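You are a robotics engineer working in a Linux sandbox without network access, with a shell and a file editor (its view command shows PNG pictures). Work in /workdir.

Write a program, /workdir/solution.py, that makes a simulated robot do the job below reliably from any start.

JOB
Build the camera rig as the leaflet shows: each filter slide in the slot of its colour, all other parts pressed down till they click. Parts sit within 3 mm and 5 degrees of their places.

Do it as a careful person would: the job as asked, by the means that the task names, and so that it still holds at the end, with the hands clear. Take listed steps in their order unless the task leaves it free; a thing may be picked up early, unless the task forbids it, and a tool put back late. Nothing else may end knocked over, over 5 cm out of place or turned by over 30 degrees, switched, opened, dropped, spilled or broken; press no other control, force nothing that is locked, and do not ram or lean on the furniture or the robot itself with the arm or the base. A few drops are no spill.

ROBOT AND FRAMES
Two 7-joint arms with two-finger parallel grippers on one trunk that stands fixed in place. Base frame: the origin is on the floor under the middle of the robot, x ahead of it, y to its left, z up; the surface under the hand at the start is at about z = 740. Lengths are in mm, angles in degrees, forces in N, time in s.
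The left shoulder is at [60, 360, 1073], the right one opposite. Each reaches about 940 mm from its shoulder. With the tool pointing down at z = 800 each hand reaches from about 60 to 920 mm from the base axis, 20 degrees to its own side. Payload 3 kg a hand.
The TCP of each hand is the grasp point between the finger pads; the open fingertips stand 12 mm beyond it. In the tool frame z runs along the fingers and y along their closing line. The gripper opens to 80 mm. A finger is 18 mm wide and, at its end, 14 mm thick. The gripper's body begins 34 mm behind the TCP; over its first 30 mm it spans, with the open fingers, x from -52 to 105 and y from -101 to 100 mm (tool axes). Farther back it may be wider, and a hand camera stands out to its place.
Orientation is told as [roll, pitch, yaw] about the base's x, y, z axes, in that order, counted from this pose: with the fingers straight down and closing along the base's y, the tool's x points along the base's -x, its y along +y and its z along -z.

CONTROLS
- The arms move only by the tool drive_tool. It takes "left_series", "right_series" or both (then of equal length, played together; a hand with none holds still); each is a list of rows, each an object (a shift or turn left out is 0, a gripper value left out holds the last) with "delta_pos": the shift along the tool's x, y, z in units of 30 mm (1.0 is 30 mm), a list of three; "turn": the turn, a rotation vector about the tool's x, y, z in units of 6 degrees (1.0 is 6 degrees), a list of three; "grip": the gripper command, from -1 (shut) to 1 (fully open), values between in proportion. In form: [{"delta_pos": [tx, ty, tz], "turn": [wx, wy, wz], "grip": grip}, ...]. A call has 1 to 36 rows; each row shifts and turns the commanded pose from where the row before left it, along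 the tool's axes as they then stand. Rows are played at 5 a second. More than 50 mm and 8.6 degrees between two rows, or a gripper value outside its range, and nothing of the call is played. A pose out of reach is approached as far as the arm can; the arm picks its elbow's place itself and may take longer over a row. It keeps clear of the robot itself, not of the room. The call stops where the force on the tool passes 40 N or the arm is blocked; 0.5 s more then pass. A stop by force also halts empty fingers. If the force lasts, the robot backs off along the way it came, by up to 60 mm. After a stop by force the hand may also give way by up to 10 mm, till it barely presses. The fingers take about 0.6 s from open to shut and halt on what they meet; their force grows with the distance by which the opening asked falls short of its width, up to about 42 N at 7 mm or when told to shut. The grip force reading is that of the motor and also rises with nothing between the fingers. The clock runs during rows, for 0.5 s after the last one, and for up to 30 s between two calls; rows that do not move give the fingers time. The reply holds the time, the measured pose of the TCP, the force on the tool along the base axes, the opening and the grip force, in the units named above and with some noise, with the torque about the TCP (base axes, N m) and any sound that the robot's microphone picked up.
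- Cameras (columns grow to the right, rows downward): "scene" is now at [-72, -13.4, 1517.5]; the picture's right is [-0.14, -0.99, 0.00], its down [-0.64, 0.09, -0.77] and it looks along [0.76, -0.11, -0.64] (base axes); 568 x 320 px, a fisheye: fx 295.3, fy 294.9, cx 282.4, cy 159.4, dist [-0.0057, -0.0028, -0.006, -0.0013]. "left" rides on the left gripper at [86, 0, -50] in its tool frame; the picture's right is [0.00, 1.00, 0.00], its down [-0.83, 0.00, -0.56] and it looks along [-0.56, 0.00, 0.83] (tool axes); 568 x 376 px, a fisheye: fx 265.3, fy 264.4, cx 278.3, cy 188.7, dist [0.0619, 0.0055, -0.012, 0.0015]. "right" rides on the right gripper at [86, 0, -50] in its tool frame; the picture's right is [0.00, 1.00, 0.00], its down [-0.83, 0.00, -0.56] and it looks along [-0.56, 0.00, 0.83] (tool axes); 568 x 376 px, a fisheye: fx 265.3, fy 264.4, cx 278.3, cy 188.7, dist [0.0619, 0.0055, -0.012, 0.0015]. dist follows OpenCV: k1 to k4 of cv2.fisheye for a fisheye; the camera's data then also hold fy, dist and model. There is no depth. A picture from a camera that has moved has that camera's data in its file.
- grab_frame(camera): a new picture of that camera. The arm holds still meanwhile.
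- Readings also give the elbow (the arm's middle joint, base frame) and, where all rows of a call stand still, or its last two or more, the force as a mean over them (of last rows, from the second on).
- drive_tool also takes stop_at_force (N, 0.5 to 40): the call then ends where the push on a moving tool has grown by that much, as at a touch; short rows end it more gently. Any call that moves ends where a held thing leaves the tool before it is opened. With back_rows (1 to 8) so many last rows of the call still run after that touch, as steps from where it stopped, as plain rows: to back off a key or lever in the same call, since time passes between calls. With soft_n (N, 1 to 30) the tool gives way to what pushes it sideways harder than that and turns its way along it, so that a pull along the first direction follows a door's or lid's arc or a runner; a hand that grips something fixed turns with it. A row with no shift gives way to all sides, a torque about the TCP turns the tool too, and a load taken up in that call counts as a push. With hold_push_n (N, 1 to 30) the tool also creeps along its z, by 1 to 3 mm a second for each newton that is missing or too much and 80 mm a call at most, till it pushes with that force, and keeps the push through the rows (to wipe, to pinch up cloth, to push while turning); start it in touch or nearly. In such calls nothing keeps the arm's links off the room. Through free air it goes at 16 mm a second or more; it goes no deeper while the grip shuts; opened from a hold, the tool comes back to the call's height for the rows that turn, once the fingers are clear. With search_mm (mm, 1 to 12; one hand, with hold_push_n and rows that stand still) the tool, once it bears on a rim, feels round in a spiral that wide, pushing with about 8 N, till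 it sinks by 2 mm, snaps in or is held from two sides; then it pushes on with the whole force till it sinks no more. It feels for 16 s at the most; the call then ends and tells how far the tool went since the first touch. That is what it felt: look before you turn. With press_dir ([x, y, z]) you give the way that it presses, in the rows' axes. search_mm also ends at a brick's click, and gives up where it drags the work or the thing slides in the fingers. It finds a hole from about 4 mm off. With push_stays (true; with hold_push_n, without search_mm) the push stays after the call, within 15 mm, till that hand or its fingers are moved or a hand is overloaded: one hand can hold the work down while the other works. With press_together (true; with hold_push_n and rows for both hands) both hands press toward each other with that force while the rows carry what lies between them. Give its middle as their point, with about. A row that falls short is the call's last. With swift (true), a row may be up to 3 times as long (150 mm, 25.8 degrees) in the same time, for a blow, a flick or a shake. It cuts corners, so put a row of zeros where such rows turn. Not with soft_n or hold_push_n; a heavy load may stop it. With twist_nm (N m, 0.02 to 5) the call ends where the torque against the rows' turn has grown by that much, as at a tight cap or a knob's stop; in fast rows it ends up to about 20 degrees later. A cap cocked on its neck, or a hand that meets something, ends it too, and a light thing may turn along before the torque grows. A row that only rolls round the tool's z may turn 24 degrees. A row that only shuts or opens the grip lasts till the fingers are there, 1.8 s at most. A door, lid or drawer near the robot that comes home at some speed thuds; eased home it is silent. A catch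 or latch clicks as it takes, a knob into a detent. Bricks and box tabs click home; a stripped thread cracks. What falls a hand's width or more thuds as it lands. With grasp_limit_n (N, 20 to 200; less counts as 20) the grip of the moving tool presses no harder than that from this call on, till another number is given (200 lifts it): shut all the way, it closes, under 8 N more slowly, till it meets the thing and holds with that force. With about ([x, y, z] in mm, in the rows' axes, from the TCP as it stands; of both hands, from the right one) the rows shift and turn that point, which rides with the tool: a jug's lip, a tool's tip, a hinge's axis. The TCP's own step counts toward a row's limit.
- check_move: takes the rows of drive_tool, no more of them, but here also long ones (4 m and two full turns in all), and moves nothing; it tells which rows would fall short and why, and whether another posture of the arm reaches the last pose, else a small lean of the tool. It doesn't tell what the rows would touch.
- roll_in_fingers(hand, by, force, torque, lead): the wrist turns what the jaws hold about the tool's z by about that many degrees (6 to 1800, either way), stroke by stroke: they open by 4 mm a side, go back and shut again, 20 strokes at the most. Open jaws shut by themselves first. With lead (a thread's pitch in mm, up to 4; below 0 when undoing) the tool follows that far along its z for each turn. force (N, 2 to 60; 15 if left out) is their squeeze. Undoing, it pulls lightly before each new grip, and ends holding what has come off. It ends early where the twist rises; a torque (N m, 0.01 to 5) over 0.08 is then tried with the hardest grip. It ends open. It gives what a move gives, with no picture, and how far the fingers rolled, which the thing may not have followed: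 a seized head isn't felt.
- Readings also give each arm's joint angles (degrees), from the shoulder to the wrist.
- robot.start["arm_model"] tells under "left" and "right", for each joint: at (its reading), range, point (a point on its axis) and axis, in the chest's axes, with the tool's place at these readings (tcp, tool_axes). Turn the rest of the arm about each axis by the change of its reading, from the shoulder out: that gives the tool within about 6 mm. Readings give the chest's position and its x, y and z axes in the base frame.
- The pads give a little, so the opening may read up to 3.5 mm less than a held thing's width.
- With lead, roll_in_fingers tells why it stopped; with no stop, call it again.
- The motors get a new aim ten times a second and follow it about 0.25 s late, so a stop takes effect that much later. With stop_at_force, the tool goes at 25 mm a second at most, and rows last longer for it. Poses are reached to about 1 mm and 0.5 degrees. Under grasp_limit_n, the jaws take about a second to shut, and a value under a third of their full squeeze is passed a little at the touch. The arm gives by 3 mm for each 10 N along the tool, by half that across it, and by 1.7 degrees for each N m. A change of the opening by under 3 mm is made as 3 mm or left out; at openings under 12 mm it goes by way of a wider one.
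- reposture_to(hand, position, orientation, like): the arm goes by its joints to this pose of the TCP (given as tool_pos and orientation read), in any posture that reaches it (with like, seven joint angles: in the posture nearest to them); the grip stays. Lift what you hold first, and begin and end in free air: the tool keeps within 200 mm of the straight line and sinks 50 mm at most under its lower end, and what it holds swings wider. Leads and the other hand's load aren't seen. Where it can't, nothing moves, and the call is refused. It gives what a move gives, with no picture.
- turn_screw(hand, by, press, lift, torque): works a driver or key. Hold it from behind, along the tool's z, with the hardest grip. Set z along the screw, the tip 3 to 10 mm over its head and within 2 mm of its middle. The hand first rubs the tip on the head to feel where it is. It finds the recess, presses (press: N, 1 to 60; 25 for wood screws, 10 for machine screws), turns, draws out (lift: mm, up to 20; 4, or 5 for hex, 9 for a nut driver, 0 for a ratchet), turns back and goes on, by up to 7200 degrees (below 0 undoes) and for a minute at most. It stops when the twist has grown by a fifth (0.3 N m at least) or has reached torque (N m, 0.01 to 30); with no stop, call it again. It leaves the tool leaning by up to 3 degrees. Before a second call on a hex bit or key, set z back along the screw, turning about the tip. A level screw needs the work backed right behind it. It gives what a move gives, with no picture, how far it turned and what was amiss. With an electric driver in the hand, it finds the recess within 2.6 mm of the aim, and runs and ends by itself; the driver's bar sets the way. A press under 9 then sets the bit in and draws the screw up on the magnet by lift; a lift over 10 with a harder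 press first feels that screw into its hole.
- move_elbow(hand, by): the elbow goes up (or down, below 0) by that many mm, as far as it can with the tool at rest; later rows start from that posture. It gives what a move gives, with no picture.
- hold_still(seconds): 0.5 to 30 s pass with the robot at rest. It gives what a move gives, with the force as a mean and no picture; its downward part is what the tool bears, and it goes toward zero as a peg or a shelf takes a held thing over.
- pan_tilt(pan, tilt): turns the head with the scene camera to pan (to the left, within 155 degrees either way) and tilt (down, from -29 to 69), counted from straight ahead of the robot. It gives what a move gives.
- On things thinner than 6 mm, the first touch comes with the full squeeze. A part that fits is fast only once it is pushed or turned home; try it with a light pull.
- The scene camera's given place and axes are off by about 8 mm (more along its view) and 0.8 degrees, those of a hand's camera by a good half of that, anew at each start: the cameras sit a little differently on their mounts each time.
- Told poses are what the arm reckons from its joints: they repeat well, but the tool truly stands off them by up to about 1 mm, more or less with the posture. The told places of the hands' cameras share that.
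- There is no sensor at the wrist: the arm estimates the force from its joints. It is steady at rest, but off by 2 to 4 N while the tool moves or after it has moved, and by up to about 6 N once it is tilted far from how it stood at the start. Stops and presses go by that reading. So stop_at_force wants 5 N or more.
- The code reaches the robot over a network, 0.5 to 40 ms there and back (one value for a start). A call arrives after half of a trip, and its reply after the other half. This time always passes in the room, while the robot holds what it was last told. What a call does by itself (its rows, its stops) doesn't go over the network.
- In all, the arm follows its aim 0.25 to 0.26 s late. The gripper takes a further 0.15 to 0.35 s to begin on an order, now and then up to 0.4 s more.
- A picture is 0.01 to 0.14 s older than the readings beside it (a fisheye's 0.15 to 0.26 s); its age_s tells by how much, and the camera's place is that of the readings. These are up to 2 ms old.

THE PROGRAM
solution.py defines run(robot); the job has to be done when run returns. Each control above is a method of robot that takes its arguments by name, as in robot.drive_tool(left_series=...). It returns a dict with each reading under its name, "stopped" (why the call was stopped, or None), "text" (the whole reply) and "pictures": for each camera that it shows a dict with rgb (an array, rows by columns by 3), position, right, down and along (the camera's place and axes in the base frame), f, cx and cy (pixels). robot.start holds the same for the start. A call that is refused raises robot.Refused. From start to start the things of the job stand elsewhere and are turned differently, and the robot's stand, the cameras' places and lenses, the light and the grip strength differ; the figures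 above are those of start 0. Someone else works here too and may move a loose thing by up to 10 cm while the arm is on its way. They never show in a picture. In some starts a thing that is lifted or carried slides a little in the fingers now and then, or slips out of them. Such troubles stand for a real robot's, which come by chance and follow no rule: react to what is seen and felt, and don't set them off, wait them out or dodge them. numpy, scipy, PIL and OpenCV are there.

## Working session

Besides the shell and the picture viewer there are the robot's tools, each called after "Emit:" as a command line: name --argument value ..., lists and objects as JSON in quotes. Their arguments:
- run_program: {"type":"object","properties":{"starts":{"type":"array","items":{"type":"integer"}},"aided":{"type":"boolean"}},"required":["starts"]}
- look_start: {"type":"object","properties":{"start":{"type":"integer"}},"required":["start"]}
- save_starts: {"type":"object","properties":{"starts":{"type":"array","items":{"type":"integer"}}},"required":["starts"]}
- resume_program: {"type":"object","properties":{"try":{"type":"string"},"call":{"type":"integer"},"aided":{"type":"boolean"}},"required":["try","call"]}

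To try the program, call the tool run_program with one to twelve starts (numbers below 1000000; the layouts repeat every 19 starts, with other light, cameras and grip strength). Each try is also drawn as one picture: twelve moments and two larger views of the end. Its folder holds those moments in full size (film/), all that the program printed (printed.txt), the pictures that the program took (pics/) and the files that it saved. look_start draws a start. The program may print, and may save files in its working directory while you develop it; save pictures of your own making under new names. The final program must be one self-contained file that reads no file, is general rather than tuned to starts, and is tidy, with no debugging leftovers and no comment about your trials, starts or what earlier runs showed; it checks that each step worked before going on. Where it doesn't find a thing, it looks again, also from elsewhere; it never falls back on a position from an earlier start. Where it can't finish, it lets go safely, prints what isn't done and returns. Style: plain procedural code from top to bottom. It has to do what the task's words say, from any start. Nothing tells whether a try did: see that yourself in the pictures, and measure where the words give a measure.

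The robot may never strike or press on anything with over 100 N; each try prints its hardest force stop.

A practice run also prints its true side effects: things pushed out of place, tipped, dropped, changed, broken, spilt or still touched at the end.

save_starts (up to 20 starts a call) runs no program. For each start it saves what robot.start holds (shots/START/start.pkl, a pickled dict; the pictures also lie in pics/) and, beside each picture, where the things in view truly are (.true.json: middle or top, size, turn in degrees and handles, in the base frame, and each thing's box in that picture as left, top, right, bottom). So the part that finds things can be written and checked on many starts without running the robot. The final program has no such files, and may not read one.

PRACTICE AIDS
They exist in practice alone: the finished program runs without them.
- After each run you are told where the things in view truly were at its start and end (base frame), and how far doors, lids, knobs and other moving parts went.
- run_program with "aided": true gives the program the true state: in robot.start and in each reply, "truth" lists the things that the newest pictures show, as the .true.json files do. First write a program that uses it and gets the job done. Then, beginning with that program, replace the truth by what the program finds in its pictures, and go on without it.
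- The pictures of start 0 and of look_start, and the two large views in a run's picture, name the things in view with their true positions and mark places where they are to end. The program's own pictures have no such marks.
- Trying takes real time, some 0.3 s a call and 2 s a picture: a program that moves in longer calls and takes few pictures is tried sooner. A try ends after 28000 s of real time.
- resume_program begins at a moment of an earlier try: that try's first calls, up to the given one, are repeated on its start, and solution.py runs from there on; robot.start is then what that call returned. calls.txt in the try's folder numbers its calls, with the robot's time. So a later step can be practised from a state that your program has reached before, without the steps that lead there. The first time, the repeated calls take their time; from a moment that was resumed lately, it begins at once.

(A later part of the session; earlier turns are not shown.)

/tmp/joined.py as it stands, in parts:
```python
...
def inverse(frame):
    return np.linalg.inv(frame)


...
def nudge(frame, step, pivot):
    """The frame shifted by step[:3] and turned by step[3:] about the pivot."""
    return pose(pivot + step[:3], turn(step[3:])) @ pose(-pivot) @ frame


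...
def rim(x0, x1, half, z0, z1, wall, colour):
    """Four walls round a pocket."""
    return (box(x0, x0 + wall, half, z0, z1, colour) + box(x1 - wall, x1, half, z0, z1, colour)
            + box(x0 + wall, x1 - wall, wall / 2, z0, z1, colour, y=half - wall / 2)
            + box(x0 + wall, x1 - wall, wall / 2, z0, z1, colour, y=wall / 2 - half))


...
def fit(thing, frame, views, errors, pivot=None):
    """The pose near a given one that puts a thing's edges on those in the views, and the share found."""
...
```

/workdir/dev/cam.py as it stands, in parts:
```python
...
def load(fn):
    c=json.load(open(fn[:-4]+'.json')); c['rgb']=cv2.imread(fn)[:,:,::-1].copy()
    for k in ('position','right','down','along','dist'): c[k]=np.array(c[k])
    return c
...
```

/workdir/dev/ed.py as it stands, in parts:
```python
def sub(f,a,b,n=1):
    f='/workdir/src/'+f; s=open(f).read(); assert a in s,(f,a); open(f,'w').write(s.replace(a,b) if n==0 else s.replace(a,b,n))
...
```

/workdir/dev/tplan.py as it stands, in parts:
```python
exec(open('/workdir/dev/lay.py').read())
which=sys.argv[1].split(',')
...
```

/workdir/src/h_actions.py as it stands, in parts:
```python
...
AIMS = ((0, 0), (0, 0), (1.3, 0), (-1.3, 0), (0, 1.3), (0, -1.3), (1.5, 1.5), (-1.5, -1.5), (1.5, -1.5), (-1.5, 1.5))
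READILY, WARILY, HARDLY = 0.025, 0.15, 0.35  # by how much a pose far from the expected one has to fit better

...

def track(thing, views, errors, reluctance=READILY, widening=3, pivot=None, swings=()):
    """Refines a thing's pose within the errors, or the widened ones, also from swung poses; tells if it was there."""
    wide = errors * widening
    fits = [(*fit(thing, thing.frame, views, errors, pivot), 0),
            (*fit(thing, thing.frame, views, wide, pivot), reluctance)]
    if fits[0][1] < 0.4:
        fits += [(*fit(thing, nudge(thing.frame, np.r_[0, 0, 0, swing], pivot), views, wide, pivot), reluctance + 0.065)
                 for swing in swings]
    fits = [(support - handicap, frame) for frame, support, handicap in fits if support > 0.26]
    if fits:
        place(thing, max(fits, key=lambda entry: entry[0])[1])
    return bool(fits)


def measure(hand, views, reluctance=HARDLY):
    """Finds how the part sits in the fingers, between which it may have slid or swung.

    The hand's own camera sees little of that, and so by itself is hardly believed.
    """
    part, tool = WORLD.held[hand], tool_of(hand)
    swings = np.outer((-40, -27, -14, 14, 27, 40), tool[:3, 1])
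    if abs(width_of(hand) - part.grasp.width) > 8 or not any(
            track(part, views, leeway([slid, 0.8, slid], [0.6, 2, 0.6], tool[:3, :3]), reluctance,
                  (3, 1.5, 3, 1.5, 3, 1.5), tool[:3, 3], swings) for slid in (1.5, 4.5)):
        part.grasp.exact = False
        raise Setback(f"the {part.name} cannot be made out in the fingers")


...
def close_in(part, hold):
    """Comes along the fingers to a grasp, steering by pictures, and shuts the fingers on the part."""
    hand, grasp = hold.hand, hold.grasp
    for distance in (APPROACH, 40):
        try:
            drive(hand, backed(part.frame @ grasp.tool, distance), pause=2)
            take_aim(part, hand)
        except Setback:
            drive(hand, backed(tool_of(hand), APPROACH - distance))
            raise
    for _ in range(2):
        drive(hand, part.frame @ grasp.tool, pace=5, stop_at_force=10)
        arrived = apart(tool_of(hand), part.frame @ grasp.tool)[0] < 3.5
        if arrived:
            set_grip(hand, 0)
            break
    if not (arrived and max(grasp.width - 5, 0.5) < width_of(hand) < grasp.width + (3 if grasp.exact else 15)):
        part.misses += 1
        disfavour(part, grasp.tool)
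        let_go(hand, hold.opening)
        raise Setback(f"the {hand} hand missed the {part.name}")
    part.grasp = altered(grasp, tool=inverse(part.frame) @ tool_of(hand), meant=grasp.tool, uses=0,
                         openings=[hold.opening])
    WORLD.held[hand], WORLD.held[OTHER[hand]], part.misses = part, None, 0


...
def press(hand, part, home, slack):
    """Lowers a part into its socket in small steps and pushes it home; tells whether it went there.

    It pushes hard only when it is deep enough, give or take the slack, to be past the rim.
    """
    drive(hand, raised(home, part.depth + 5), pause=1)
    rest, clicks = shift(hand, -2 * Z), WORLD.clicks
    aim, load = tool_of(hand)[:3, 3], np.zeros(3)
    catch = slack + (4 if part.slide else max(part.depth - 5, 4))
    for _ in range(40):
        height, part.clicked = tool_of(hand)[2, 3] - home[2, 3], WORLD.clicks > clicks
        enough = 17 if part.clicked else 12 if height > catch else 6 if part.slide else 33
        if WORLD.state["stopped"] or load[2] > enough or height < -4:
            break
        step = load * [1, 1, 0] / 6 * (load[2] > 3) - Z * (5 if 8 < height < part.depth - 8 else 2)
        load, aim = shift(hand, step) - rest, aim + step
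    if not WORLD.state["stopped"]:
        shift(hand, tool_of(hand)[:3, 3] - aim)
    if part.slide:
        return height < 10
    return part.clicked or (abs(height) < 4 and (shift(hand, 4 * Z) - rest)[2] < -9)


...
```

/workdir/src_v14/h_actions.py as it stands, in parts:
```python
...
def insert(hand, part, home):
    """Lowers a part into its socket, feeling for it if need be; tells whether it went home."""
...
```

```bash
cd /workdir; cp -r src src_v24; grep -n "set_in handle" runs/024_start74/log.txt; awk '/set_in handle/{f=1} f{print; n++} n>70{exit}' runs/024_start74/log.txt | cut -c1-220
```

```text
323:   #555 t807 >> set_in handle
527:   #766 t1068 >> set_in handle
   #555 t807 >> set_in handle
   #566 track lr stand 0.49/0.50 W483+296 d [1.3 0.4 0.8] [-0.  -0.1 -0.1] err [0.9 1.  0.3] tilt 0
   #566 track lr handle 0.43/0.43 W88+88 d [-0.5 -0.1 -1. ] [-0.4  1.3  0.1] err [-0.5 -0.5  0.7] tilt 1
   calib stand err [0.8 0.9 0.3] tilt 0 handle err [-0.4 -0.5  0.8] tilt 1 [ 0.1  0.2 -0.1 -0.  -0.   0. ] [-0.1 -0.   0.5 -0.  -0.  -0. ]
   #569 track lr stand 0.51/0.51 W453+268 d [ 0.  -0.2 -0.1] [-0.  -0.   0.1] err [0.8 0.7 0.2] tilt 0
   #569 track lr handle 0.39/0.44/0.15/0.17/0.44/0.39/0.12/0.21 W94+107 d [-0.1 -0.3  1.4] [-0.3  1.8 -0.1] err [-0.6 -1.1  1.7] tilt 1
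   calib stand err [0.7 0.6 0.3] tilt 0 handle err [-0.5 -0.9  1.9] tilt 1 [ 0.   0.3  0.1 -0.   0.  -0. ] [-0.1 -0.2  0.7  0.   0.   0. ]
   #571 t830 right drive_tool {}  pos [504.  -44.3 897.4] F [0.8 1.4 2.1] T [-12.  27.  -4.] w 21.7 g 44 | 
   #572 t831 right drive_tool {}  pos [504.  -44.4 896.2] F [0.6 1.6 2. ] T [-14.  23.  -5.] w 21.7 g 45 | 
   #573 t832 right drive_tool {}  pos [504.  -44.7 894.9] F [0.8 0.3 3.9] T [-11.  18.  -7.] w 21.7 g 44 | 
   #574 t833 right drive_tool {}  pos [504.1 -44.8 894.7] F [ 0.3 -2.7 10.9] T [-14.  29.  -5.] w 21.7 g 44 | 
   #575 t834 right drive_tool {}  pos [502.5 -45.1 892.6] F [-3.6 -1.9  9.8] T [-20.  13.   3.] w 21.7 g 44 | 
   #576 t835 right drive_tool {}  pos [502.3 -45.  892.4] F [-2.7 -1.6 13.3] T [-23.   8.  -2.] w 21.7 g 44 | 
   #577 t836 right drive_tool {}  pos [502.1 -45.1 892.2] F [-0.3  0.7 15.3] T [-21.   7.  -3.] w 21.7 g 44 | 
   #578 t838 right drive_tool {}  pos [502.1 -45.1 892.1] F [-0.2  0.4 20.3] T [-29.   8.   1.] w 21.7 g 44 | 
   #579 t839 right drive_tool {}  pos [502.1 -45.  892.1] F [ 0.1  0.4 25.6] T [-37.  11.   2.] w 21.7 g 44 | 
   #580 t840 right drive_tool {}  pos [502.  -44.9 892. ] F [-0.1 -0.1 29.9] T [-38.   7.   9.] w 21.7 g 44 | 
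   #581 t841 right drive_tool {}  pos [502.  -44.9 891.8] F [-0.4  1.2 34.5] T [-40.  15.   0.] w 21.7 g 44 | 
   #582 t842 right drive_tool {}  pos [501.9 -44.8 891.8] F [ 1.3  0.9 38.7] T [-40.  11.   1.] w 21.7 g 44 | 
   #583 t843 right drive_tool {}  pos [502.2 -44.8 893.1] F [0.3 0.3 3.4] T [-3.  7.  5.] w 21.7 g 44 | 
   #584 t844 right drive_tool {}  pos [501.7 -45.1 896. ] F [-1.   1.3 -1.8] T [  0. -12.  -7.] w 21.7 g 44 | 
   press handle False height 7.1
   #587 track lr stand 0.50/0.50 W483+326 d [0.2 0.3 0. ] [ 0.  -0.  -0.1] err [1.  0.9 0.4] tilt 0
   #587 track lr handle 0.43/0.48 W89+95 d [-0.3 -0.3 -1.6] [ 0.2 -0.7 -0.1] err [-0.8 -1.   0.7] tilt 2
   calib stand err [0.9 0.9 0.4] tilt 0 handle err [-0.7 -0.9  0.8] tilt 2 [ 0.1  0.2 -0.1 -0.  -0.   0. ] [-0.1  0.   0.3 -0.   0.  -0. ]
   #590 track lr stand 0.49/0.49 W452+281 d [ 0.1 -0.2 -0.1] [-0.  0.  0.] err [1.  0.6 0.3] tilt 0
   #590 track lr handle 0.42/0.44 W94+105 d [-0.1  0.   1.2] [-0.2  1.9 -0.1] err [-1.3 -0.7  1.2] tilt 1
   calib stand err [0.9 0.6 0.4] tilt 0 handle err [-1.3 -0.5  1.4] tilt 1 [ 0.1  0.3  0.1 -0.   0.  -0. ] [-0.2 -0.1  0.7 -0.   0.   0. ]
   #592 t854 right drive_tool {}  pos [503.7 -43.9 896.7] F [0.4 1.6 1.5] T [-16.  12.  -2.] w 21.7 g 44 | 
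   #593 t856 right drive_tool {}  pos [503.8 -44.2 895.5] F [0.5 1.8 1.5] T [-19.   5.  -2.] w 21.7 g 44 | 
   #594 t857 right drive_tool {}  pos [504.  -44.8 894.5] F [ 0.9 -0.1  5. ] T [-23.  11.  -6.] w 21.7 g 44 | 
   #595 t858 right drive_tool {}  pos [502.7 -44.8 892.4] F [-3.  -3.8  7.5] T [-23.  21.  -5.] w 21.7 g 44 | 
   #596 t859 right drive_tool {}  pos [502.5 -44.9 892. ] F [-0.8 -0.9  8.7] T [-20.   7.  -5.] w 21.7 g 44 | 
   #597 t860 right drive_tool {}  pos [502.1 -44.9 891.9] F [-0.4 -1.2 13.2] T [-30.   6.  -6.] w 21.7 g 44 | 
   #598 t861 right drive_tool {}  pos [502.1 -44.9 891.9] F [-0.3  0.5 18.6] T [-36.  10. -12.] w 21.7 g 44 | 
   #599 t862 right drive_tool {}  pos [502.1 -44.9 891.9] F [-0.1  0.1 23.4] T [-41.  14. -11.] w 21.7 g 44 | 
   #600 t864 right drive_tool {}  pos [502.1 -44.9 891.9] F [-0.3  1.6 27.8] T [-45.  14.  -9.] w 21.7 g 44 | 
   #601 t865 right drive_tool {}  pos [502.1 -44.9 891.8] F [-0.4  1.3 33.1] T [-50.  18. -10.] w 21.7 g 44 | 
   #602 t866 right drive_tool {}  pos [502.1 -44.8 891.7] F [-0.6  0.9 35.1] T [-48.  19.  -9.] w 21.7 g 43 | 
   #603 t867 right drive_tool {}  pos [502.1 -44.9 892.9] F [-0.1  0.1  4.9] T [-18.  10. -17.] w 21.7 g 44 | 
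   #604 t868 right drive_tool {}  pos [502.2 -45.1 895.8] F [ 0.   0.5 -1. ] T [ -5.   0. -15.] w 21.7 g 44 | 
   press handle False height 7.2
   #607 track lr stand 0.51/0.51 W482+341 d [ 0.2  0.4 -0. ] [ 0. -0. -0.] err [1.1 1.  0.3] tilt 0
   #607 track lr handle 0.44/0.44 W85+97 d [-0.1 -0.1 -0.2] [-0.1  0.4 -0.2] err [-1.  -0.4  1.3] tilt 2
   calib stand err [1.  0.9 0.4] tilt 0 handle err [-0.9 -0.4  1.3] tilt 2 [-0.   0.3 -0.1 -0.  -0.  -0. ] [-0.  -0.1  0.5 -0.   0.   0. ]
   #610 track lr stand 0.49/0.49 W451+276 d [-0.  -0.1 -0.2] [-0.  0.  0.] err [0.9 0.7 0.2] tilt 0
   #610 track lr handle 0.44/0.45 W90+107 d [-0.2 -0.3  0.1] [-0.2  1.1  0. ] err [-1.3 -1.   2.1] tilt 2
   calib stand err [0.7 0.7 0.3] tilt 0 handle err [-1.2 -0.9  2.3] tilt 2 [ 0.   0.3  0.2 -0.  -0.  -0. ] [-0.1 -0.2  0.7  0.   0.   0. ]
   #612 t878 right drive_tool {}  pos [504.7 -43.5 896.9] F [-0.5  0.9  1. ] T [-1.  4. -1.] w 21.7 g 44 | 
   #613 t879 right drive_tool {}  pos [504.7 -43.9 895.3] F [-0.3  0.7  1.1] T [-1. 11. -2.] w 21.7 g 44 | 
   #614 t880 right drive_tool {}  pos [504.7 -44.2 894.9] F [-0.6 -2.2  5.8] T [-12.  15.  -1.] w 21.7 g 44 | 
   #615 t881 right drive_tool {}  pos [504.6 -44.7 893.7] F [-0.5 -2.9  6.8] T [-13.  -4.   7.] w 21.7 g 44 | 
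   #616 t882 right drive_tool {}  pos [504.5 -44.7 893.4] F [-1.1 -2.3  9.9] T [-11. -20.  12.] w 21.7 g 45 | 
   #617 t884 right drive_tool {}  pos [504.2 -44.7 892.9] F [-2.  -2.7 13.3] T [-17. -28.   8.] w 21.7 g 44 | 
   #618 t885 right drive_tool {}  pos [503.8 -45.  892.2] F [-2.  -1.4 15.5] T [-10. -31.   7.] w 21.7 g 44 | 
   #619 t886 right drive_tool {}  pos [503.8 -44.9 892.1] F [-1.1 -1.  21.7] T [-23. -23.  11.] w 21.7 g 44 | 
   #620 t887 right drive_tool {}  pos [503.8 -44.9 892.1] F [-1.4 -1.2 24.6] T [-26. -10.  -2.] w 21.7 g 44 | 
   #621 t888 right drive_tool {}  pos [503.8 -45.  892.1] F [ 0.8  0.6 28.8] T [-24. -10.   7.] w 21.7 g 44 | 
   #622 t889 right drive_tool {}  pos [503.8 -44.9 892. ] F [-0.5  0.9 34. ] T [-34.  -6.   5.] w 21.7 g 44 | 
   #623 t890 right drive_tool {}  pos [503.8 -44.8 891.9] F [ 0.7  0.7 38.1] T [-39.  -3.   5.] w 21.7 g 44 | 
   #624 t892 right drive_tool {}  pos [503.8 -44.9 892.5] F [ 0.5 -0.4  2. ] T [16.  5. 14.] w 21.7 g 44 | 
   #625 t893 right drive_tool {}  pos [503.9 -44.8 896.4] F [ 1.1 -0.2 -0.7] T [24. 18. -5.] w 21.7 g 44 | 
   press handle False height 8.2
   #628 track lr stand 0.51/0.51 W482+347 d [ 0.3  0.3 -0. ] [ 0.  -0.  -0.1] err [1.1 1.  0.3] tilt 0
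   #628 track lr handle 0.45/0.47 W86+94 d [ 0.1 -0.3 -0.8] [ 0.4 -2.8 -0.2] err [-0.6 -1.1  1. ] tilt 5
   calib stand err [1.  0.8 0.3] tilt 0 handle err [-0.5 -1.   0.9] tilt 5 [ 0.   0.2 -0.  -0.   0.   0. ] [-0.1 -0.   0.3 -0.  -0.  -0. ]
   #631 track lr stand 0.50/0.50 W452+275 d [-0.1 -0.1 -0. ] [-0.  0. -0.] err [0.8 0.7 0.3] tilt 0
   #631 track lr handle 0.42/0.44 W94+100 d [ 0.2 -0.   0.7] [-0.1  1.3 -0.1] err [-0.8 -0.7  1.5] tilt 1
   calib stand err [0.7 0.7 0.3] tilt 0 handle err [-0.9 -0.5  1.8] tilt 1 [ 0.1  0.3  0.1 -0.   0.  -0. ] [-0.1 -0.2  0.7  0.   0.   0. ]
   #633 t904 right drive_tool {}  pos [501.4 -44.8 897.3] F [0.5 0.5 0.5] T [-7. 11. 10.] w 21.7 g 44 | 
   #634 t905 right drive_tool {}  pos [501.3 -44.7 895.4] F [1.1 0.2 1.1] T [ 0. 14. 14.] w 21.7 g 44 | 
```

```bash
cd /workdir; grep -n "track r monitor\|track l monitor\|track .. monitor\|monitor.*trying\|>> .* monitor" runs/024_start75/log.txt | cut -c1-220; echo; grep -n "track r monitor\|track l monitor\|track .. monitor\|monitor.*trying\|>> .* monitor" runs/023_start56/log.txt | cut -c1-220
```

```text
310:   #504 t706 >> locate monitor
313:   #516 t726 >> pick_up monitor
315:   #522 track r monitor 0.82/0.87 W105 d [ 0.1  0.5 -0.3] [ 0.3 -0.6  0. ] err [0.8 0.3 0.7] tilt 94
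316:   #524 track r monitor 0.65/0.65 W108 d [-0.   0.4  0.5] [-0.  -0.  -0.1] err [0.8 0.7 1.2] tilt 94
319:   #529 track r monitor 0.38/0.50/0.36/0.39/0.33/0.82/0.46/0.05 W55 d [ -1.4  -2.1 -11.8] [-9.9 14.1 -1.4] err [ -1.2  -1.3 -10.3] tilt 94
321:   #529 t742 >> hand_over monitor
322:   #534 track r monitor 0.63/0.64 W51 d [ 0.4  0.4 -0. ] [-0.  0.  0.] err [-4.9  7.  -4.7] tilt 30
324:   #539 track l monitor 0.04/0.06 W65 d [0. 0. 0.] [0. 0. 0.] err [-4.9  7.1 -4.7] tilt 30
325:   #540 track lr monitor 0.31/0.31/0.10/0.28/0.31/0.13/0.16/0.08 W65+50 d [ 0.1  0.1 -0.1] [-0.  0. -0.] err [-4.7  7.2 -4.8] tilt 30
326:   #542 track l monitor 0.02/0.01 W71 d [0. 0. 0.] [0. 0. 0.] err [-4.6  7.1 -4.8] tilt 30
327:   #543 track lr monitor 0.29/0.29/0.11/0.34/0.23/0.13/0.16/0.08 W71+45 d [ 0.1  0.  -0.1] [-0.  0. -0.] err [-4.6  7.1 -4.9] tilt 30
331:the left hand missed the monitor; trying again
333:   #548 t765 >> hand_over monitor
334:   #554 track r monitor 0.65/0.64 W53 d [ 0.1 -0.   0.2] [-0.  -0.2 -0. ] err [-2.3  7.6 -6.3] tilt 42
336:   #561 track l monitor 0.03/0.10 W57 d [0. 0. 0.] [0. 0. 0.] err [-2.3  7.5 -6.3] tilt 42
337:   #562 track lr monitor 0.32/0.32/0.21/0.28/0.33/0.07/0.14/0.05 W57+48 d [-0.1 -0.   0. ] [ 0. -0. -0.] err [-2.3  7.4 -6.3] tilt 42
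338:   #564 track l monitor 0.07/0.14 W44 d [0. 0. 0.] [0. 0. 0.] err [-2.2  7.3 -6.3] tilt 42
339:   #565 track lr monitor 0.32/0.32/0.25/0.21/0.41/0.19/0.14/0.06 W44+35 d [-0.  0.  0.] [-0.  -0.1 -0. ] err [-2.3  7.3 -6.3] tilt 42
343:the left hand missed the monitor; trying again
345:   #570 t794 >> hand_over monitor
346:   #577 track r monitor 0.50/0.53 W61 d [-0.1  0.1 -0.2] [0.  0.2 0. ] err [-1.9  3.9 -9.1] tilt 77
348:   #584 track l monitor 0.13/0.18 W46 d [0. 0. 0.] [0. 0. 0.] err [-2.4  3.7 -9.2] tilt 77
349:   #585 track lr monitor 0.27/0.35/0.19/0.49/0.49/0.12/0.19/0.08 W53+65 d [ 3.8 -1.7 10.8] [16.2 -0.1 -4.2] err [1.4 2.1 1.7] tilt 77
350:the monitor has shifted in the fingers; trying again
351:   #586 t814 >> put_down monitor
369:   #602 t852 >> locate monitor
372:   #616 t871 >> fetch monitor
373:   #616 t871 >> draw_near monitor
382:   #627 t900 >> locate monitor
387:   #636 t912 >> pick_up monitor
389:   #642 track r monitor 0.83/0.84 W105 d [-1.1 -0.  -0.1] [ 0. -0.  0.] err [-1.3  0.2  1. ] tilt 94
390:   #644 track r monitor 0.74/0.77 W116 d [-0.1 -0.3  0.5] [ 0.5 -0.4 -0. ] err [-1.4 -0.1  1.5] tilt 94
393:   #649 track r monitor 0.79/0.80 W96 d [ 0.5 -0.3  0.4] [ 0.1 -0.5 -0.2] err [-1.5  0.2  2.2] tilt 95
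395:   #649 t929 >> hand_over monitor
396:   #655 track r monitor 0.59/0.59 W93 d [0.2 0.  0.2] [-0.2 -0.1 -0.4] err [ 0.6 -2.4  1.5] tilt 23
398:   #661 track l monitor 0.80/0.80 W68 d [-0.7  2.5 -0.3] [-0.8  0.  -0. ] err [-0.1  0.1  1.3] tilt 23
399:   #663 track l monitor 0.85/0.87 W54 d [-0.7 -0.1 -0.3] [ 0.1  0.3 -0.1] err [-0.7 -0.1  1. ] tilt 23
403:   #670 track l monitor 0.84/0.85 W52 d [0.6 0.3 0.5] [ 0.  -0.1  0.3] err [-0.4  1.   1.2] tilt 23
405:   #670 t956 >> set_in monitor
408:   #682 track lr monitor 0.54/0.54 W53+95 d [-0.4  0.  -0.1] [-0.  -0.2 -0. ] err [-0.1 -0.6  1.6] tilt 1
411:   #685 track lr monitor 0.56/0.56 W49+93 d [-0.   0.1 -0.4] [ 0.1  0.1 -0. ] err [ 0.3 -0.1  1.5] tilt 0
428:   #703 track lr monitor 0.57/0.58 W65+130 d [-0.   0.5 -0.1] [ 0.5 -0.4 -0.4] err [0.2 0.3 0.9] tilt 0

316:   #525 t721 >> locate monitor
319:   #538 t742 >> pick_up monitor
321:   #544 track r monitor 0.84/0.87 W102 d [0.3 0.1 0.1] [ 0.2 -0.4 -0.1] err [ 1.   0.2 -0.7] tilt 94
322:   #546 track r monitor 0.64/0.65 W108 d [-0.1  0.6  0.2] [-0.1  0.  -0.1] err [ 0.8  0.8 -0.5] tilt 94
325:   #551 track r monitor 0.40/0.60/0.43/0.44/0.53/0.66/0.71/0.67 W52 d [ -1.2  -2.3 -16. ] [-12.8  18.9  -1.8] err [ -0.6  -1.6 -16.7] tilt 94
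327:   #551 t759 >> hand_over monitor
328:   #556 track r monitor 0.62/0.62 W56 d [ 0.3 -0.4  0.3] [ 0.2 -0.2 -0.3] err [-4.8  9.5 -7.1] tilt 38
330:   #562 track l monitor 0.04/0.06 W63 d [0. 0. 0.] [0. 0. 0.] err [-5.2  9.6 -7.1] tilt 37
331:   #563 track r monitor 0.65/0.65 W56 d [-0.3 -0.3  0. ] [-0.  -0.1 -0. ] err [-5.5  9.3 -7.1] tilt 37
332:   #565 track l monitor 0.03/0.08 W61 d [0. 0. 0.] [0. 0. 0.] err [-5.1  9.3 -6.5] tilt 37
333:   #566 track r monitor 0.66/0.65 W53 d [-0.1 -0.1  0.1] [-0.   0.1 -0. ] err [-5.3  9.2 -6.4] tilt 37
337:the left hand missed the monitor; trying again
339:   #571 t783 >> hand_over monitor
340:   #577 track r monitor 0.51/0.49 W28 d [-0.3  0.2 -0.5] [-0.8 -0.2  0.3] err [-4.6  8.1 -9.3] tilt 63
342:   #583 track l monitor 0.17/0.19 W49 d [0. 0. 0.] [0. 0. 0.] err [-4.6  8.1 -9.3] tilt 63
343:   #584 track r monitor 0.49/0.52 W34 d [-0.   0.2 -0.1] [-0.1 -0.1  0. ] err [-4.6  8.2 -9.4] tilt 63
344:   #586 track l monitor 0.36/0.15 W14 d [ 0.7 -1.   1.7] [ 0.9  0.6 -0.1] err [-3.9  7.2 -7.6] tilt 63
348:the left hand missed the monitor; trying again
350:   #591 t809 >> hand_over monitor
351:   #597 track r monitor 0.73/0.75 W56 d [-0.9  0.4 -0.8] [ 0.  -0.3 -0.2] err [-3.6  8.8 -6.5] tilt 44
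353:   #602 track l monitor 0.05/0.03 W61 d [0. 0. 0.] [0. 0. 0.] err [-4.   8.6 -7.3] tilt 44
354:   #603 track r monitor 0.75/0.76 W56 d [-0.4 -0.3  0.1] [-0.1 -0.2 -0. ] err [-4.4  8.2 -7.2] tilt 44
355:   #605 track l monitor 0.00/0.01 W33 d [0. 0. 0.] [0. 0. 0.] err [-4.4  8.8 -7.2] tilt 44
356:   #606 track r monitor 0.76/0.77 W44 d [-0.  -0.3 -0.1] [0.1 0.  0. ] err [-4.4  8.5 -7.3] tilt 44
360:the left hand missed the monitor; trying again
361:   #611 t832 >> put_down monitor
383:   #629 t880 >> locate monitor
386:   #638 t891 >> fetch monitor
387:   #638 t891 >> draw_near monitor
395:   #648 t915 >> locate monitor
400:   #658 t928 >> pick_up monitor
402:   #662 track r monitor 0.86/0.86 W105 d [ 0.  -1.   0.4] [0.  0.  0.1] err [ 0.8 -0.  -0.5] tilt 94
403:   #664 track r monitor 0.78/0.78 W116 d [-0.6 -0.2  0.3] [0. 0. 0.] err [ 0.2 -0.2 -0.2] tilt 94
406:   #669 track r monitor 0.81/0.83 W99 d [ 0.1 -0.8  0.4] [ 0.1 -0.1  0.3] err [ 0.  -0.7  0.9] tilt 94
408:   #669 t944 >> hand_over monitor
409:   #676 track r monitor 0.84/0.85 W76 d [-0.1  1.7 -2.3] [-1.9  2.3  2. ] err [ 0.2 -0.6 -0.2] tilt 56
411:   #681 track l monitor 0.85/0.87 W54 d [-0.9  0.9  0.3] [-0.3  0.   0.3] err [-0.8  0.3  0. ] tilt 56
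412:   #683 track l monitor 0.83/0.82 W55 d [-0.1  0.2  0.1] [ 0.1  0.2 -0.2] err [-0.8  0.6  0.1] tilt 56
416:   #692 track l monitor 0.80/0.81 W50 d [-0.8  0.5 -0.2] [-0.2  0.   0.2] err [-1.6  0.5 -0.1] tilt 56
418:   #692 t974 >> set_in monitor
421:   #704 track lr monitor 0.62/0.62 W46+100 d [-0.7  0.4 -0.8] [ 0.1 -0.1 -0.2] err [0.2 0.  0.7] tilt 1
424:   #707 track lr monitor 0.64/0.64 W44+94 d [ 0. -0. -0.] [ 0.  -0.2  0. ] err [-0.5  0.2 -0.3] tilt 1
441:   #725 track lr monitor 0.72/0.72 W57+128 d [ 0.5  0.1 -0.4] [-0.1  0.1 -0.2] err [-0.5  0.9 -0.5] tilt 0
```

```bash
cd /workdir; for r in runs/024_start65 runs/022_start43 runs/022_start46; do echo == $r; grep -n -B14 -A3 "missed the handle" $r/log.txt | cut -c1-200 | head -60; done
```

```text
== runs/024_start65
247-   #460 track lr orange slide 0.61/0.64 W37+47 d [ 0.1  0.1 -0.3] [1.3 0.8 0.6] err [-1.   0.2 -0.8] tilt 0
248-   calib stand err [-0.6  0.3 -0.1] tilt 0 orange slide err [-1.   0.3 -0.8] tilt 0 [-0.1 -0.  -0.2  0.  -0.  -0. ] [-0.1  0.  -0.3 -0.  -0.  -0. ]
249-off orange slide True [101.1  -0.7  46.8   1. ]
250-   #460 t650 >> locate handle
251-   #465 t662 right drive_tool {} grip pos [732.1 -76.  911.5] F [-0.5  2.9 -1. ] T [-18.  -5.   9.] w 80.0 g 0 | 
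252-   #471 find handle True 1.36/1.36/0.96 1 places [757.3 -82.6 754.9] err [-0.7  0.4 -1.1] tilt 90
253-   route handle 1 cost 17.9 right [16.  8. 24.] o71 c4.3 -> left [-44.  -2.  35.] o39 c8.2 tilt 90
254-   #471 t668 >> pick_up handle
255-   #476 t681 right drive_tool {} grip pos [763.6 -72.1 854.8] F [ 0.   1.7 -0.6] T [-16.   6.   2.] w 71.0 g 0 | 
256-   #478 track r handle 0.44/0.46 W138 d [ 0.9 -0.5 -0.1] [0.1 0.  0.3] err [ 0.2 -0.1 -1.2] tilt 90
257-   #480 track r handle 0.45/0.49 W172 d [0.2 0.2 1.2] [0.5 0.5 0.1] err [0.4 0.1 0. ] tilt 90
258-   #481 t686 right drive_tool {'stop_at_force': 10}  pos [771.7 -68.  765.8] F [-0.5  2.1  0.7] T [-12.   2.  10.] w 71.0 g 0 | 
259-   #482 t688 right drive_tool {} grip pos [771.8 -68.  766. ] F [-0.2  2.   1. ] T [-18.   9.  13.] w 43.8 g 41 | 
260-   #483 t690 right drive_tool {} grip pos [771.8 -68.  765.8] F [-0.5  1.7  0.5] T [-14.   6.  11.] w 70.8 g 0 | 
261:the right hand missed the handle; trying again
262-   #485 t693 >> locate handle
263-   #493 MOVED carrying handle [758.0, -83.0, 756.0] 48.0 90 -> [766.0, -89.0, 756.0] 48.0 90
264-   #497 find handle True 1.36/1.36/1.01 1 places [766.  -88.7 754.6] err [ 0.   0.3 -1.4] tilt 90
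265-   route handle 1 cost 19.2 right [16.  8. 24.] o71 c5.7 -> left [-41.   0.  35.] o44 c7.5 tilt 90
266-   #497 t709 >> pick_up handle
267-   #502 t721 right drive_tool {} grip pos [772.5 -77.8 854. ] F [ 1.4  2.1 -0.8] T [-19.  10.   3.] w 70.8 g 0 | 
268-   #504 track r handle 0.46/0.48 W137 d [ 0.4 -0.9  0. ] [0.1 0.  0.4] err [ 0.4 -0.6 -1.4] tilt 90
269-   #506 track r handle 0.48/0.51 W172 d [0.2 0.3 0.9] [0.5 0.5 0.1] err [ 0.7 -0.2 -0.4] tilt 90
270-   #507 t726 right drive_tool {'stop_at_force': 10}  pos [780.1 -74.4 766.2] F [1.3 2.  0.2] T [-16.   8.   6.] w 70.8 g 0 | 
271-   #508 t728 right drive_tool {} grip pos [780.1 -74.4 766. ] F [1.4 2.7 0. ] T [-24.  12.   7.] w 43.8 g 41 | 
272-   #509 t730 right drive_tool {} grip pos [780.  -74.4 765.7] F [ 0.9  2.4 -1. ] T [-20.   9.   4.] w 70.8 g 0 | 
273:the right hand missed the handle; trying again
274-   #511 t732 >> locate handle
275-   #518 MOVED carrying handle [766.0, -89.0, 756.0] 48.0 90 -> [774.0, -97.0, 756.0] 48.0 90
276-   #522 find handle True 1.37/1.37/1.00 1 places [773.8 -96.9 754.8] err [-0.2  0.1 -1.2] tilt 90
== runs/022_start43
307-   #541 track lr stand 0.52/0.52 W505+403 d [-0.   0.1  0.1] [-0.   0.   0.1] err [-0.2 -0.6 -0.3] tilt 0
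308-   #541 track lr orange slide 0.72/0.73 W22+51 d [-0.6  0.1 -0.1] [ 0.1  0.4 -0.1] err [-0.4 -1.6 -0.5] tilt 0
309-   calib stand err [-0.1 -0.7 -0.3] tilt 0 orange slide err [-0.4 -1.5 -0.7] tilt 0 [-0.2  0.2 -0.  -0.  -0.  -0. ] [-0.1 -0.2  0.1  0.   0.   0. ]
310-off orange slide True [103.8  -0.6  47.    1. ]
311-   #541 t796 >> locate handle
312-   #552 find handle True 1.43/1.43/1.04 1 places [760.8 103.  755.5] err [-0.2 -1.  -0.5] tilt 90
313-   route handle 14 cost 15.9 left [16.  8. 24.] o71 c2.5 -> right [-41.   0.  35.] o44 c7.5 tilt 90
314-   #552 t814 >> pick_up handle
315-   #558 t831 left drive_tool {} grip pos [772.8 100.9 855.4] F [-1.1 -0.4  0.5] T [  0.  -4. -16.] w 71.0 g 0 | 
316-   #560 track l handle 0.51/0.52 W134 d [ 0.4 -0.2 -0.1] [-0.1  0.  -0.1] err [ 0.1 -1.2 -0.5] tilt 90
317-   #562 track l handle 0.47/0.47 W172 d [0.1 0.1 0.3] [-0.1 -0.  -0.1] err [ 0.2 -1.1 -0.2] tilt 90
318-   #563 t836 left drive_tool {'stop_at_force': 10}  pos [780.7  99.5 765.3] F [-0.2  2.1  1.3] T [-38.   5. -12.] w 71.0 g 0 | 
319-   #564 t838 left drive_tool {} grip pos [780.9  99.7 765.8] F [-0.3  2.3  0.8] T [-40.   3. -12.] w 43.7 g 39 | 
320-   #565 t839 left drive_tool {} grip pos [780.9  99.7 765.8] F [-0.5  2.3  0.9] T [-40.   3. -11.] w 70.7 g 0 | 
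321:the left hand missed the handle; trying again
322-   #567 t842 >> locate handle
323-   #572 MOVED carrying handle [761.0, 104.0, 756.0] -9.0 90 -> [759.0, 101.0, 756.0] -9.0 90
324-   #576 find handle True 1.45/1.45/1.03 1 places [758.2 100.6 755.9] err [-0.8 -0.4 -0.1] tilt 90
325-   route handle 14 cost 16.0 left [16.  8. 24.] o71 c1.7 -> right [0. 0. 3.] o78 c8.5 tilt 120
326-   #576 t853 >> pick_up handle
327-   #578 t862 left drive_tool {} grip pos [770.7  98.9 855.1] F [-1.8  1.   0.7] T [-27.  -6.  -2.] w 70.7 g 0 | 
328-   #580 track l handle 0.52/0.52 W133 d [0.5 0.  0.2] [-0.1  0.   0.2] err [-0.3 -0.4  0.1] tilt 90
329-   #582 track l handle 0.45/0.45 W166 d [-0.3  0.1 -0.2] [-0.1 -0.  -0.2] err [-0.6 -0.3 -0.1] tilt 90
330-   #583 t867 left drive_tool {'stop_at_force': 10}  pos [778.4  97.7 765.6] F [-1.2  0.7  1.2] T [-17.   2. -24.] w 70.7 g 0 | 
331-   #584 t869 left drive_tool {} grip pos [778.5  97.5 765.7] F [-0.8  1.4  1.2] T [-24.   0. -32.] w 43.7 g 39 | 
332-   #585 t870 left drive_tool {} grip pos [778.5  97.5 765.8] F [-1.   1.1  0.8] T [-27.  -3. -30.] w 70.7 g 0 | 
333:the left hand missed the handle; trying again
334-   #587 t873 >> locate handle
335-   #591 MOVED carrying handle [759.0, 101.0, 756.0] -9.0 90 -> [756.0, 99.0, 756.0] -10.0 90
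336-   #596 find handle True 1.43/1.43/1.04 1 places [755.8  98.5 755.7] err [-0.2 -0.5 -0.3] tilt 90
== runs/022_start46
281-   #445 track lr orange slide 0.69/0.71 W36+46 d [0.3 0.1 0.1] [0.6 0.1 0.2] err [-0.2  0.4 -0.1] tilt 0
282-   calib stand err [-0.2  0.8  0.1] tilt 0 orange slide err [-0.2  0.4 -0.2] tilt 0 [ 0.2  0.  -0.3  0.   0.   0. ] [ 0.1 -0.  -0.5  0.   0.  -0. ]
283-off orange slide True [102.1   0.4  46.9   1. ]
284-   #445 t630 >> locate handle
285-   #450 t642 right drive_tool {} grip pos [733.6 -74.4 911.4] F [-1.3 -0.3 -0.9] T [ 15. -13.   1.] w 80.1 g 0 | 
286-   #456 find handle True 1.36/1.36/1.02 1 places [758.2 -82.9 754.4] err [ 0.2  0.1 -1.6] tilt 90
287-   route handle 1 cost 17.6 right [16.  8. 24.] o71 c4.1 -> left [-44.  -2.  35.] o39 c8.2 tilt 90
288-   #456 t648 >> pick_up handle
289-   #461 t660 right drive_tool {} grip pos [764.8 -71.5 853.8] F [-2.2  0.1  1.1] T [ 17. -16.   1.] w 71.1 g 0 | 
290-   #463 track r handle 0.47/0.48 W135 d [-0.6 -0.1 -0.1] [0.  0.  0.6] err [-0.4 -0.  -1.6] tilt 90
291-   #465 track r handle 0.44/0.47 W149 d [ 0.2 -0.2  0.8] [0.5 0.4 0. ] err [-0.1 -0.2 -0.8] tilt 90
292-   #466 t665 right drive_tool {'stop_at_force': 10}  pos [770.8 -67.7 764.7] F [-1.6  0.8  1.5] T [ 12. -12. -19.] w 71.1 g 0 | 
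293-   #467 t667 right drive_tool {} grip pos [771.4 -67.7 765.1] F [-1.3  0.5  1.1] T [  4.  -3. -15.] w 43.7 g 37 | 
294-   #468 t669 right drive_tool {} grip pos [771.4 -67.7 765.1] F [-1.2  0.5  1.1] T [  6.  -2. -15.] w 70.8 g 0 | 
295:the right hand missed the handle; trying again
296-   #470 t672 >> locate handle
297-   #481 find handle True 1.37/1.36/1.00 1 places [758.8 -85.3 754.9] err [-0.2 -0.3 -1.1] tilt 90
298-   route handle 1 cost 18.9 right [16.  8. 24.] o71 c5.4 -> left [-41.   0.  35.] o44 c7.5 tilt 90
299-   #481 t687 >> pick_up handle
300-   #486 t699 right drive_tool {} grip pos [765.6 -74.1 854.6] F [-3.7 -1.2  2. ] T [ 16. -29. -10.] w 70.8 g 0 | 
301-   #488 track r handle 0.45/0.46 W135 d [-0.   0.1 -0.1] [0.  0.  0.5] err [-0.2 -0.2 -1.2] tilt 90
302-   #490 track r handle 0.44/0.46 W149 d [ 0.2 -0.6  0.1] [ 0.1  0.1 -0.2] err [ 0.  -0.8 -1.1] tilt 90
303-   #491 t704 right drive_tool {'stop_at_force': 10}  pos [772.8 -70.4 765.3] F [-1.5 -0.6  0.3] T [ 5. -6. -7.] w 70.8 g 0 | 
304-   #492 t706 right drive_tool {} grip pos [772.7 -70.4 765.5] F [-1.2 -0.8  0.2] T [12. -2.  2.] w 44.0 g 37 | 
305-   #493 t708 right drive_tool {} grip pos [772.7 -70.4 765.5] F [-1.4 -0.8  0.2] T [12. -5.  3.] w 71.1 g 0 | 
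306:the right hand missed the handle; trying again
307-   #495 t710 >> locate handle
308-   #502 MOVED carrying handle [759.0, -85.0, 756.0] 47.0 90 -> [759.0, -89.0, 756.0] 45.0 90
309-   #506 find handle True 1.37/1.36/1.01 1 places [759.2 -88.6 754.7] err [ 0.2  0.4 -1.3] tilt 90
```

```bash
cd /workdir; cat > /tmp/e1.py <<'EOF'
import sys; sys.path.insert(0,'/workdir/dev')
from ed import *
f='/workdir/src/h_actions.py'
sub(f,'READILY, WARILY, HARDLY = 0.025, 0.15, 0.35 ','READILY, WARILY, HARDLY = 0.025, 0.15, 1.0 ')
sub(f,'''def track(thing, views, errors, reluctance=READILY, widening=3, pivot=None, swings=()):
    """Refines a thing's pose within the errors, or the widened ones, also from swung poses; tells if it was there."""
''','''def track(thing, views, errors, reluctance=READILY, widening=3, pivot=None, starts=()):
    """Refines a thing's pose within the errors, or the widened ones; tells whether it was there.

    If it fits poorly, the other starts are tried too, each a pose with a handicap.
    """
''')
sub(f,'''        fits += [(*fit(thing, nudge(thing.frame, np.r_[0, 0, 0, swing], pivot), views, wide, pivot), reluctance + 0.065)
                 for swing in swings]
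''','''        fits += [(*fit(thing, start, views, wide, pivot), handicap) for start, handicap in starts]
''')
sub(f,'''    swings = np.outer((-40, -27, -14, 14, 27, 40), tool[:3, 1])
''','''    starts = [(nudge(part.frame, np.r_[0, 0, 0, swing * tool[:3, 1]], tool[:3, 3]), reluctance + 0.065)
              for swing in (-40, -27, -14, 14, 27, 40)] + [(tool @ inverse(part.grasp.meant), reluctance / 2)]
''')
sub(f,'tool[:3, 3], swings) for slid','tool[:3, 3], starts) for slid')
sub(f,'max(grasp.width - 5, 0.5)','max(grasp.width - 6.5, 0.5)')
sub(f,'''    It pushes hard only when it is deep enough, give or take the slack, to be past the rim.
    """
''','''    It pushes hard only when it is deep enough, give or take the slack, to be past the rim,
    and then toward the middle of the foot, so that the part does not tilt in the fingers.
    """
    foot = (home @ inverse(part.grasp.tool) - home)[:3, 3]
    lean = foot * [1, 1, 0] / -foot[2]
''')
sub(f,'''        step = load * [1, 1, 0] / 6 * (load[2] > 3) - Z * (5 if 8 < height < part.depth - 8 else 2)
''','''        sideways = (load * [1, 1, 0] + lean * max(load[2] - 8, 0)) / 6 * (load[2] > 3)
        step = sideways - Z * (5 if 8 < height < part.depth - 8 else 2)
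''')
EOF
python3 /tmp/e1.py; sh dev/mk.sh; awk 'length>120' src/*.py; diff -r src src_v24
```

```text
Traceback (most recent call last):
  File "/tmp/e1.py", line 4, in <module>
    sub(f,'READILY, WARILY, HARDLY = 0.025, 0.15, 0.35 ','READILY, WARILY, HARDLY = 0.025, 0.15, 1.0 ')
    ~~~^^^^^^^^^^^^^^^^^^^^^^^^^^^^^^^^^^^^^^^^^^^^^^^^^^^^^^^^^^^^^^^^^^^^^^^^^^^^^^^^^^^^^^^^^^^^^^^^
  File "/workdir/dev/ed.py", line 2, in sub
    f='/workdir/src/'+f; s=open(f).read(); assert a in s,(f,a); open(f,'w').write(s.replace(a,b) if n==0 else s.replace(a,b,n))
                           ~~~~^^^
FileNotFoundError: [Errno 2] No such file or directory: '/workdir/src//workdir/src/h_actions.py'
```

```bash
cd /workdir; sed -i "s#f='/workdir/src/h_actions.py'#f='h_actions.py'#" /tmp/e1.py; python3 /tmp/e1.py; sh dev/mk.sh; awk 'length>120' src/*.py; diff -r src src_v24
```

```text
diff -r src/h_actions.py src_v24/h_actions.py
6c6
< READILY, WARILY, HARDLY = 0.025, 0.15, 1.0  # by how much a pose far from the expected one has to fit better
---
> READILY, WARILY, HARDLY = 0.025, 0.15, 0.35  # by how much a pose far from the expected one has to fit better
76,80c76,77
< def track(thing, views, errors, reluctance=READILY, widening=3, pivot=None, starts=()):
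<     """Refines a thing's pose within the errors, or the widened ones; tells whether it was there.
< 
<     If it fits poorly, the other starts are tried too, each a pose with a handicap.
<     """
---
> def track(thing, views, errors, reluctance=READILY, widening=3, pivot=None, swings=()):
>     """Refines a thing's pose within the errors, or the widened ones, also from swung poses; tells if it was there."""
85c82,83
<         fits += [(*fit(thing, start, views, wide, pivot), handicap) for start, handicap in starts]
---
>         fits += [(*fit(thing, nudge(thing.frame, np.r_[0, 0, 0, swing], pivot), views, wide, pivot), reluctance + 0.065)
>                  for swing in swings]
98,99c96
<     starts = [(nudge(part.frame, np.r_[0, 0, 0, swing * tool[:3, 1]], tool[:3, 3]), reluctance + 0.065)
<               for swing in (-40, -27, -14, 14, 27, 40)] + [(tool @ inverse(part.grasp.meant), reluctance / 2)]
---
>     swings = np.outer((-40, -27, -14, 14, 27, 40), tool[:3, 1])
102c99
<                   (3, 1.5, 3, 1.5, 3, 1.5), tool[:3, 3], starts) for slid in (1.5, 4.5)):
---
>                   (3, 1.5, 3, 1.5, 3, 1.5), tool[:3, 3], swings) for slid in (1.5, 4.5)):
140c137
<     if not (arrived and max(grasp.width - 6.5, 0.5) < width_of(hand) < grasp.width + (3 if grasp.exact else 15)):
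---
>     if not (arrived and max(grasp.width - 5, 0.5) < width_of(hand) < grasp.width + (3 if grasp.exact else 15)):
291,292c288
<     It pushes hard only when it is deep enough, give or take the slack, to be past the rim,
<     and then toward the middle of the foot, so that the part does not tilt in the fingers.
---
>     It pushes hard only when it is deep enough, give or take the slack, to be past the rim.
294,295d289
<     foot = (home @ inverse(part.grasp.tool) - home)[:3, 3]
<     lean = foot * [1, 1, 0] / -foot[2]
305,306c299
<         sideways = (load * [1, 1, 0] + lean * max(load[2] - 8, 0)) / 6 * (load[2] > 3)
<         step = sideways - Z * (5 if 8 < height < part.depth - 8 else 2)
---
>         step = load * [1, 1, 0] / 6 * (load[2] > 3) - Z * (5 if 8 < height < part.depth - 8 else 2)
```

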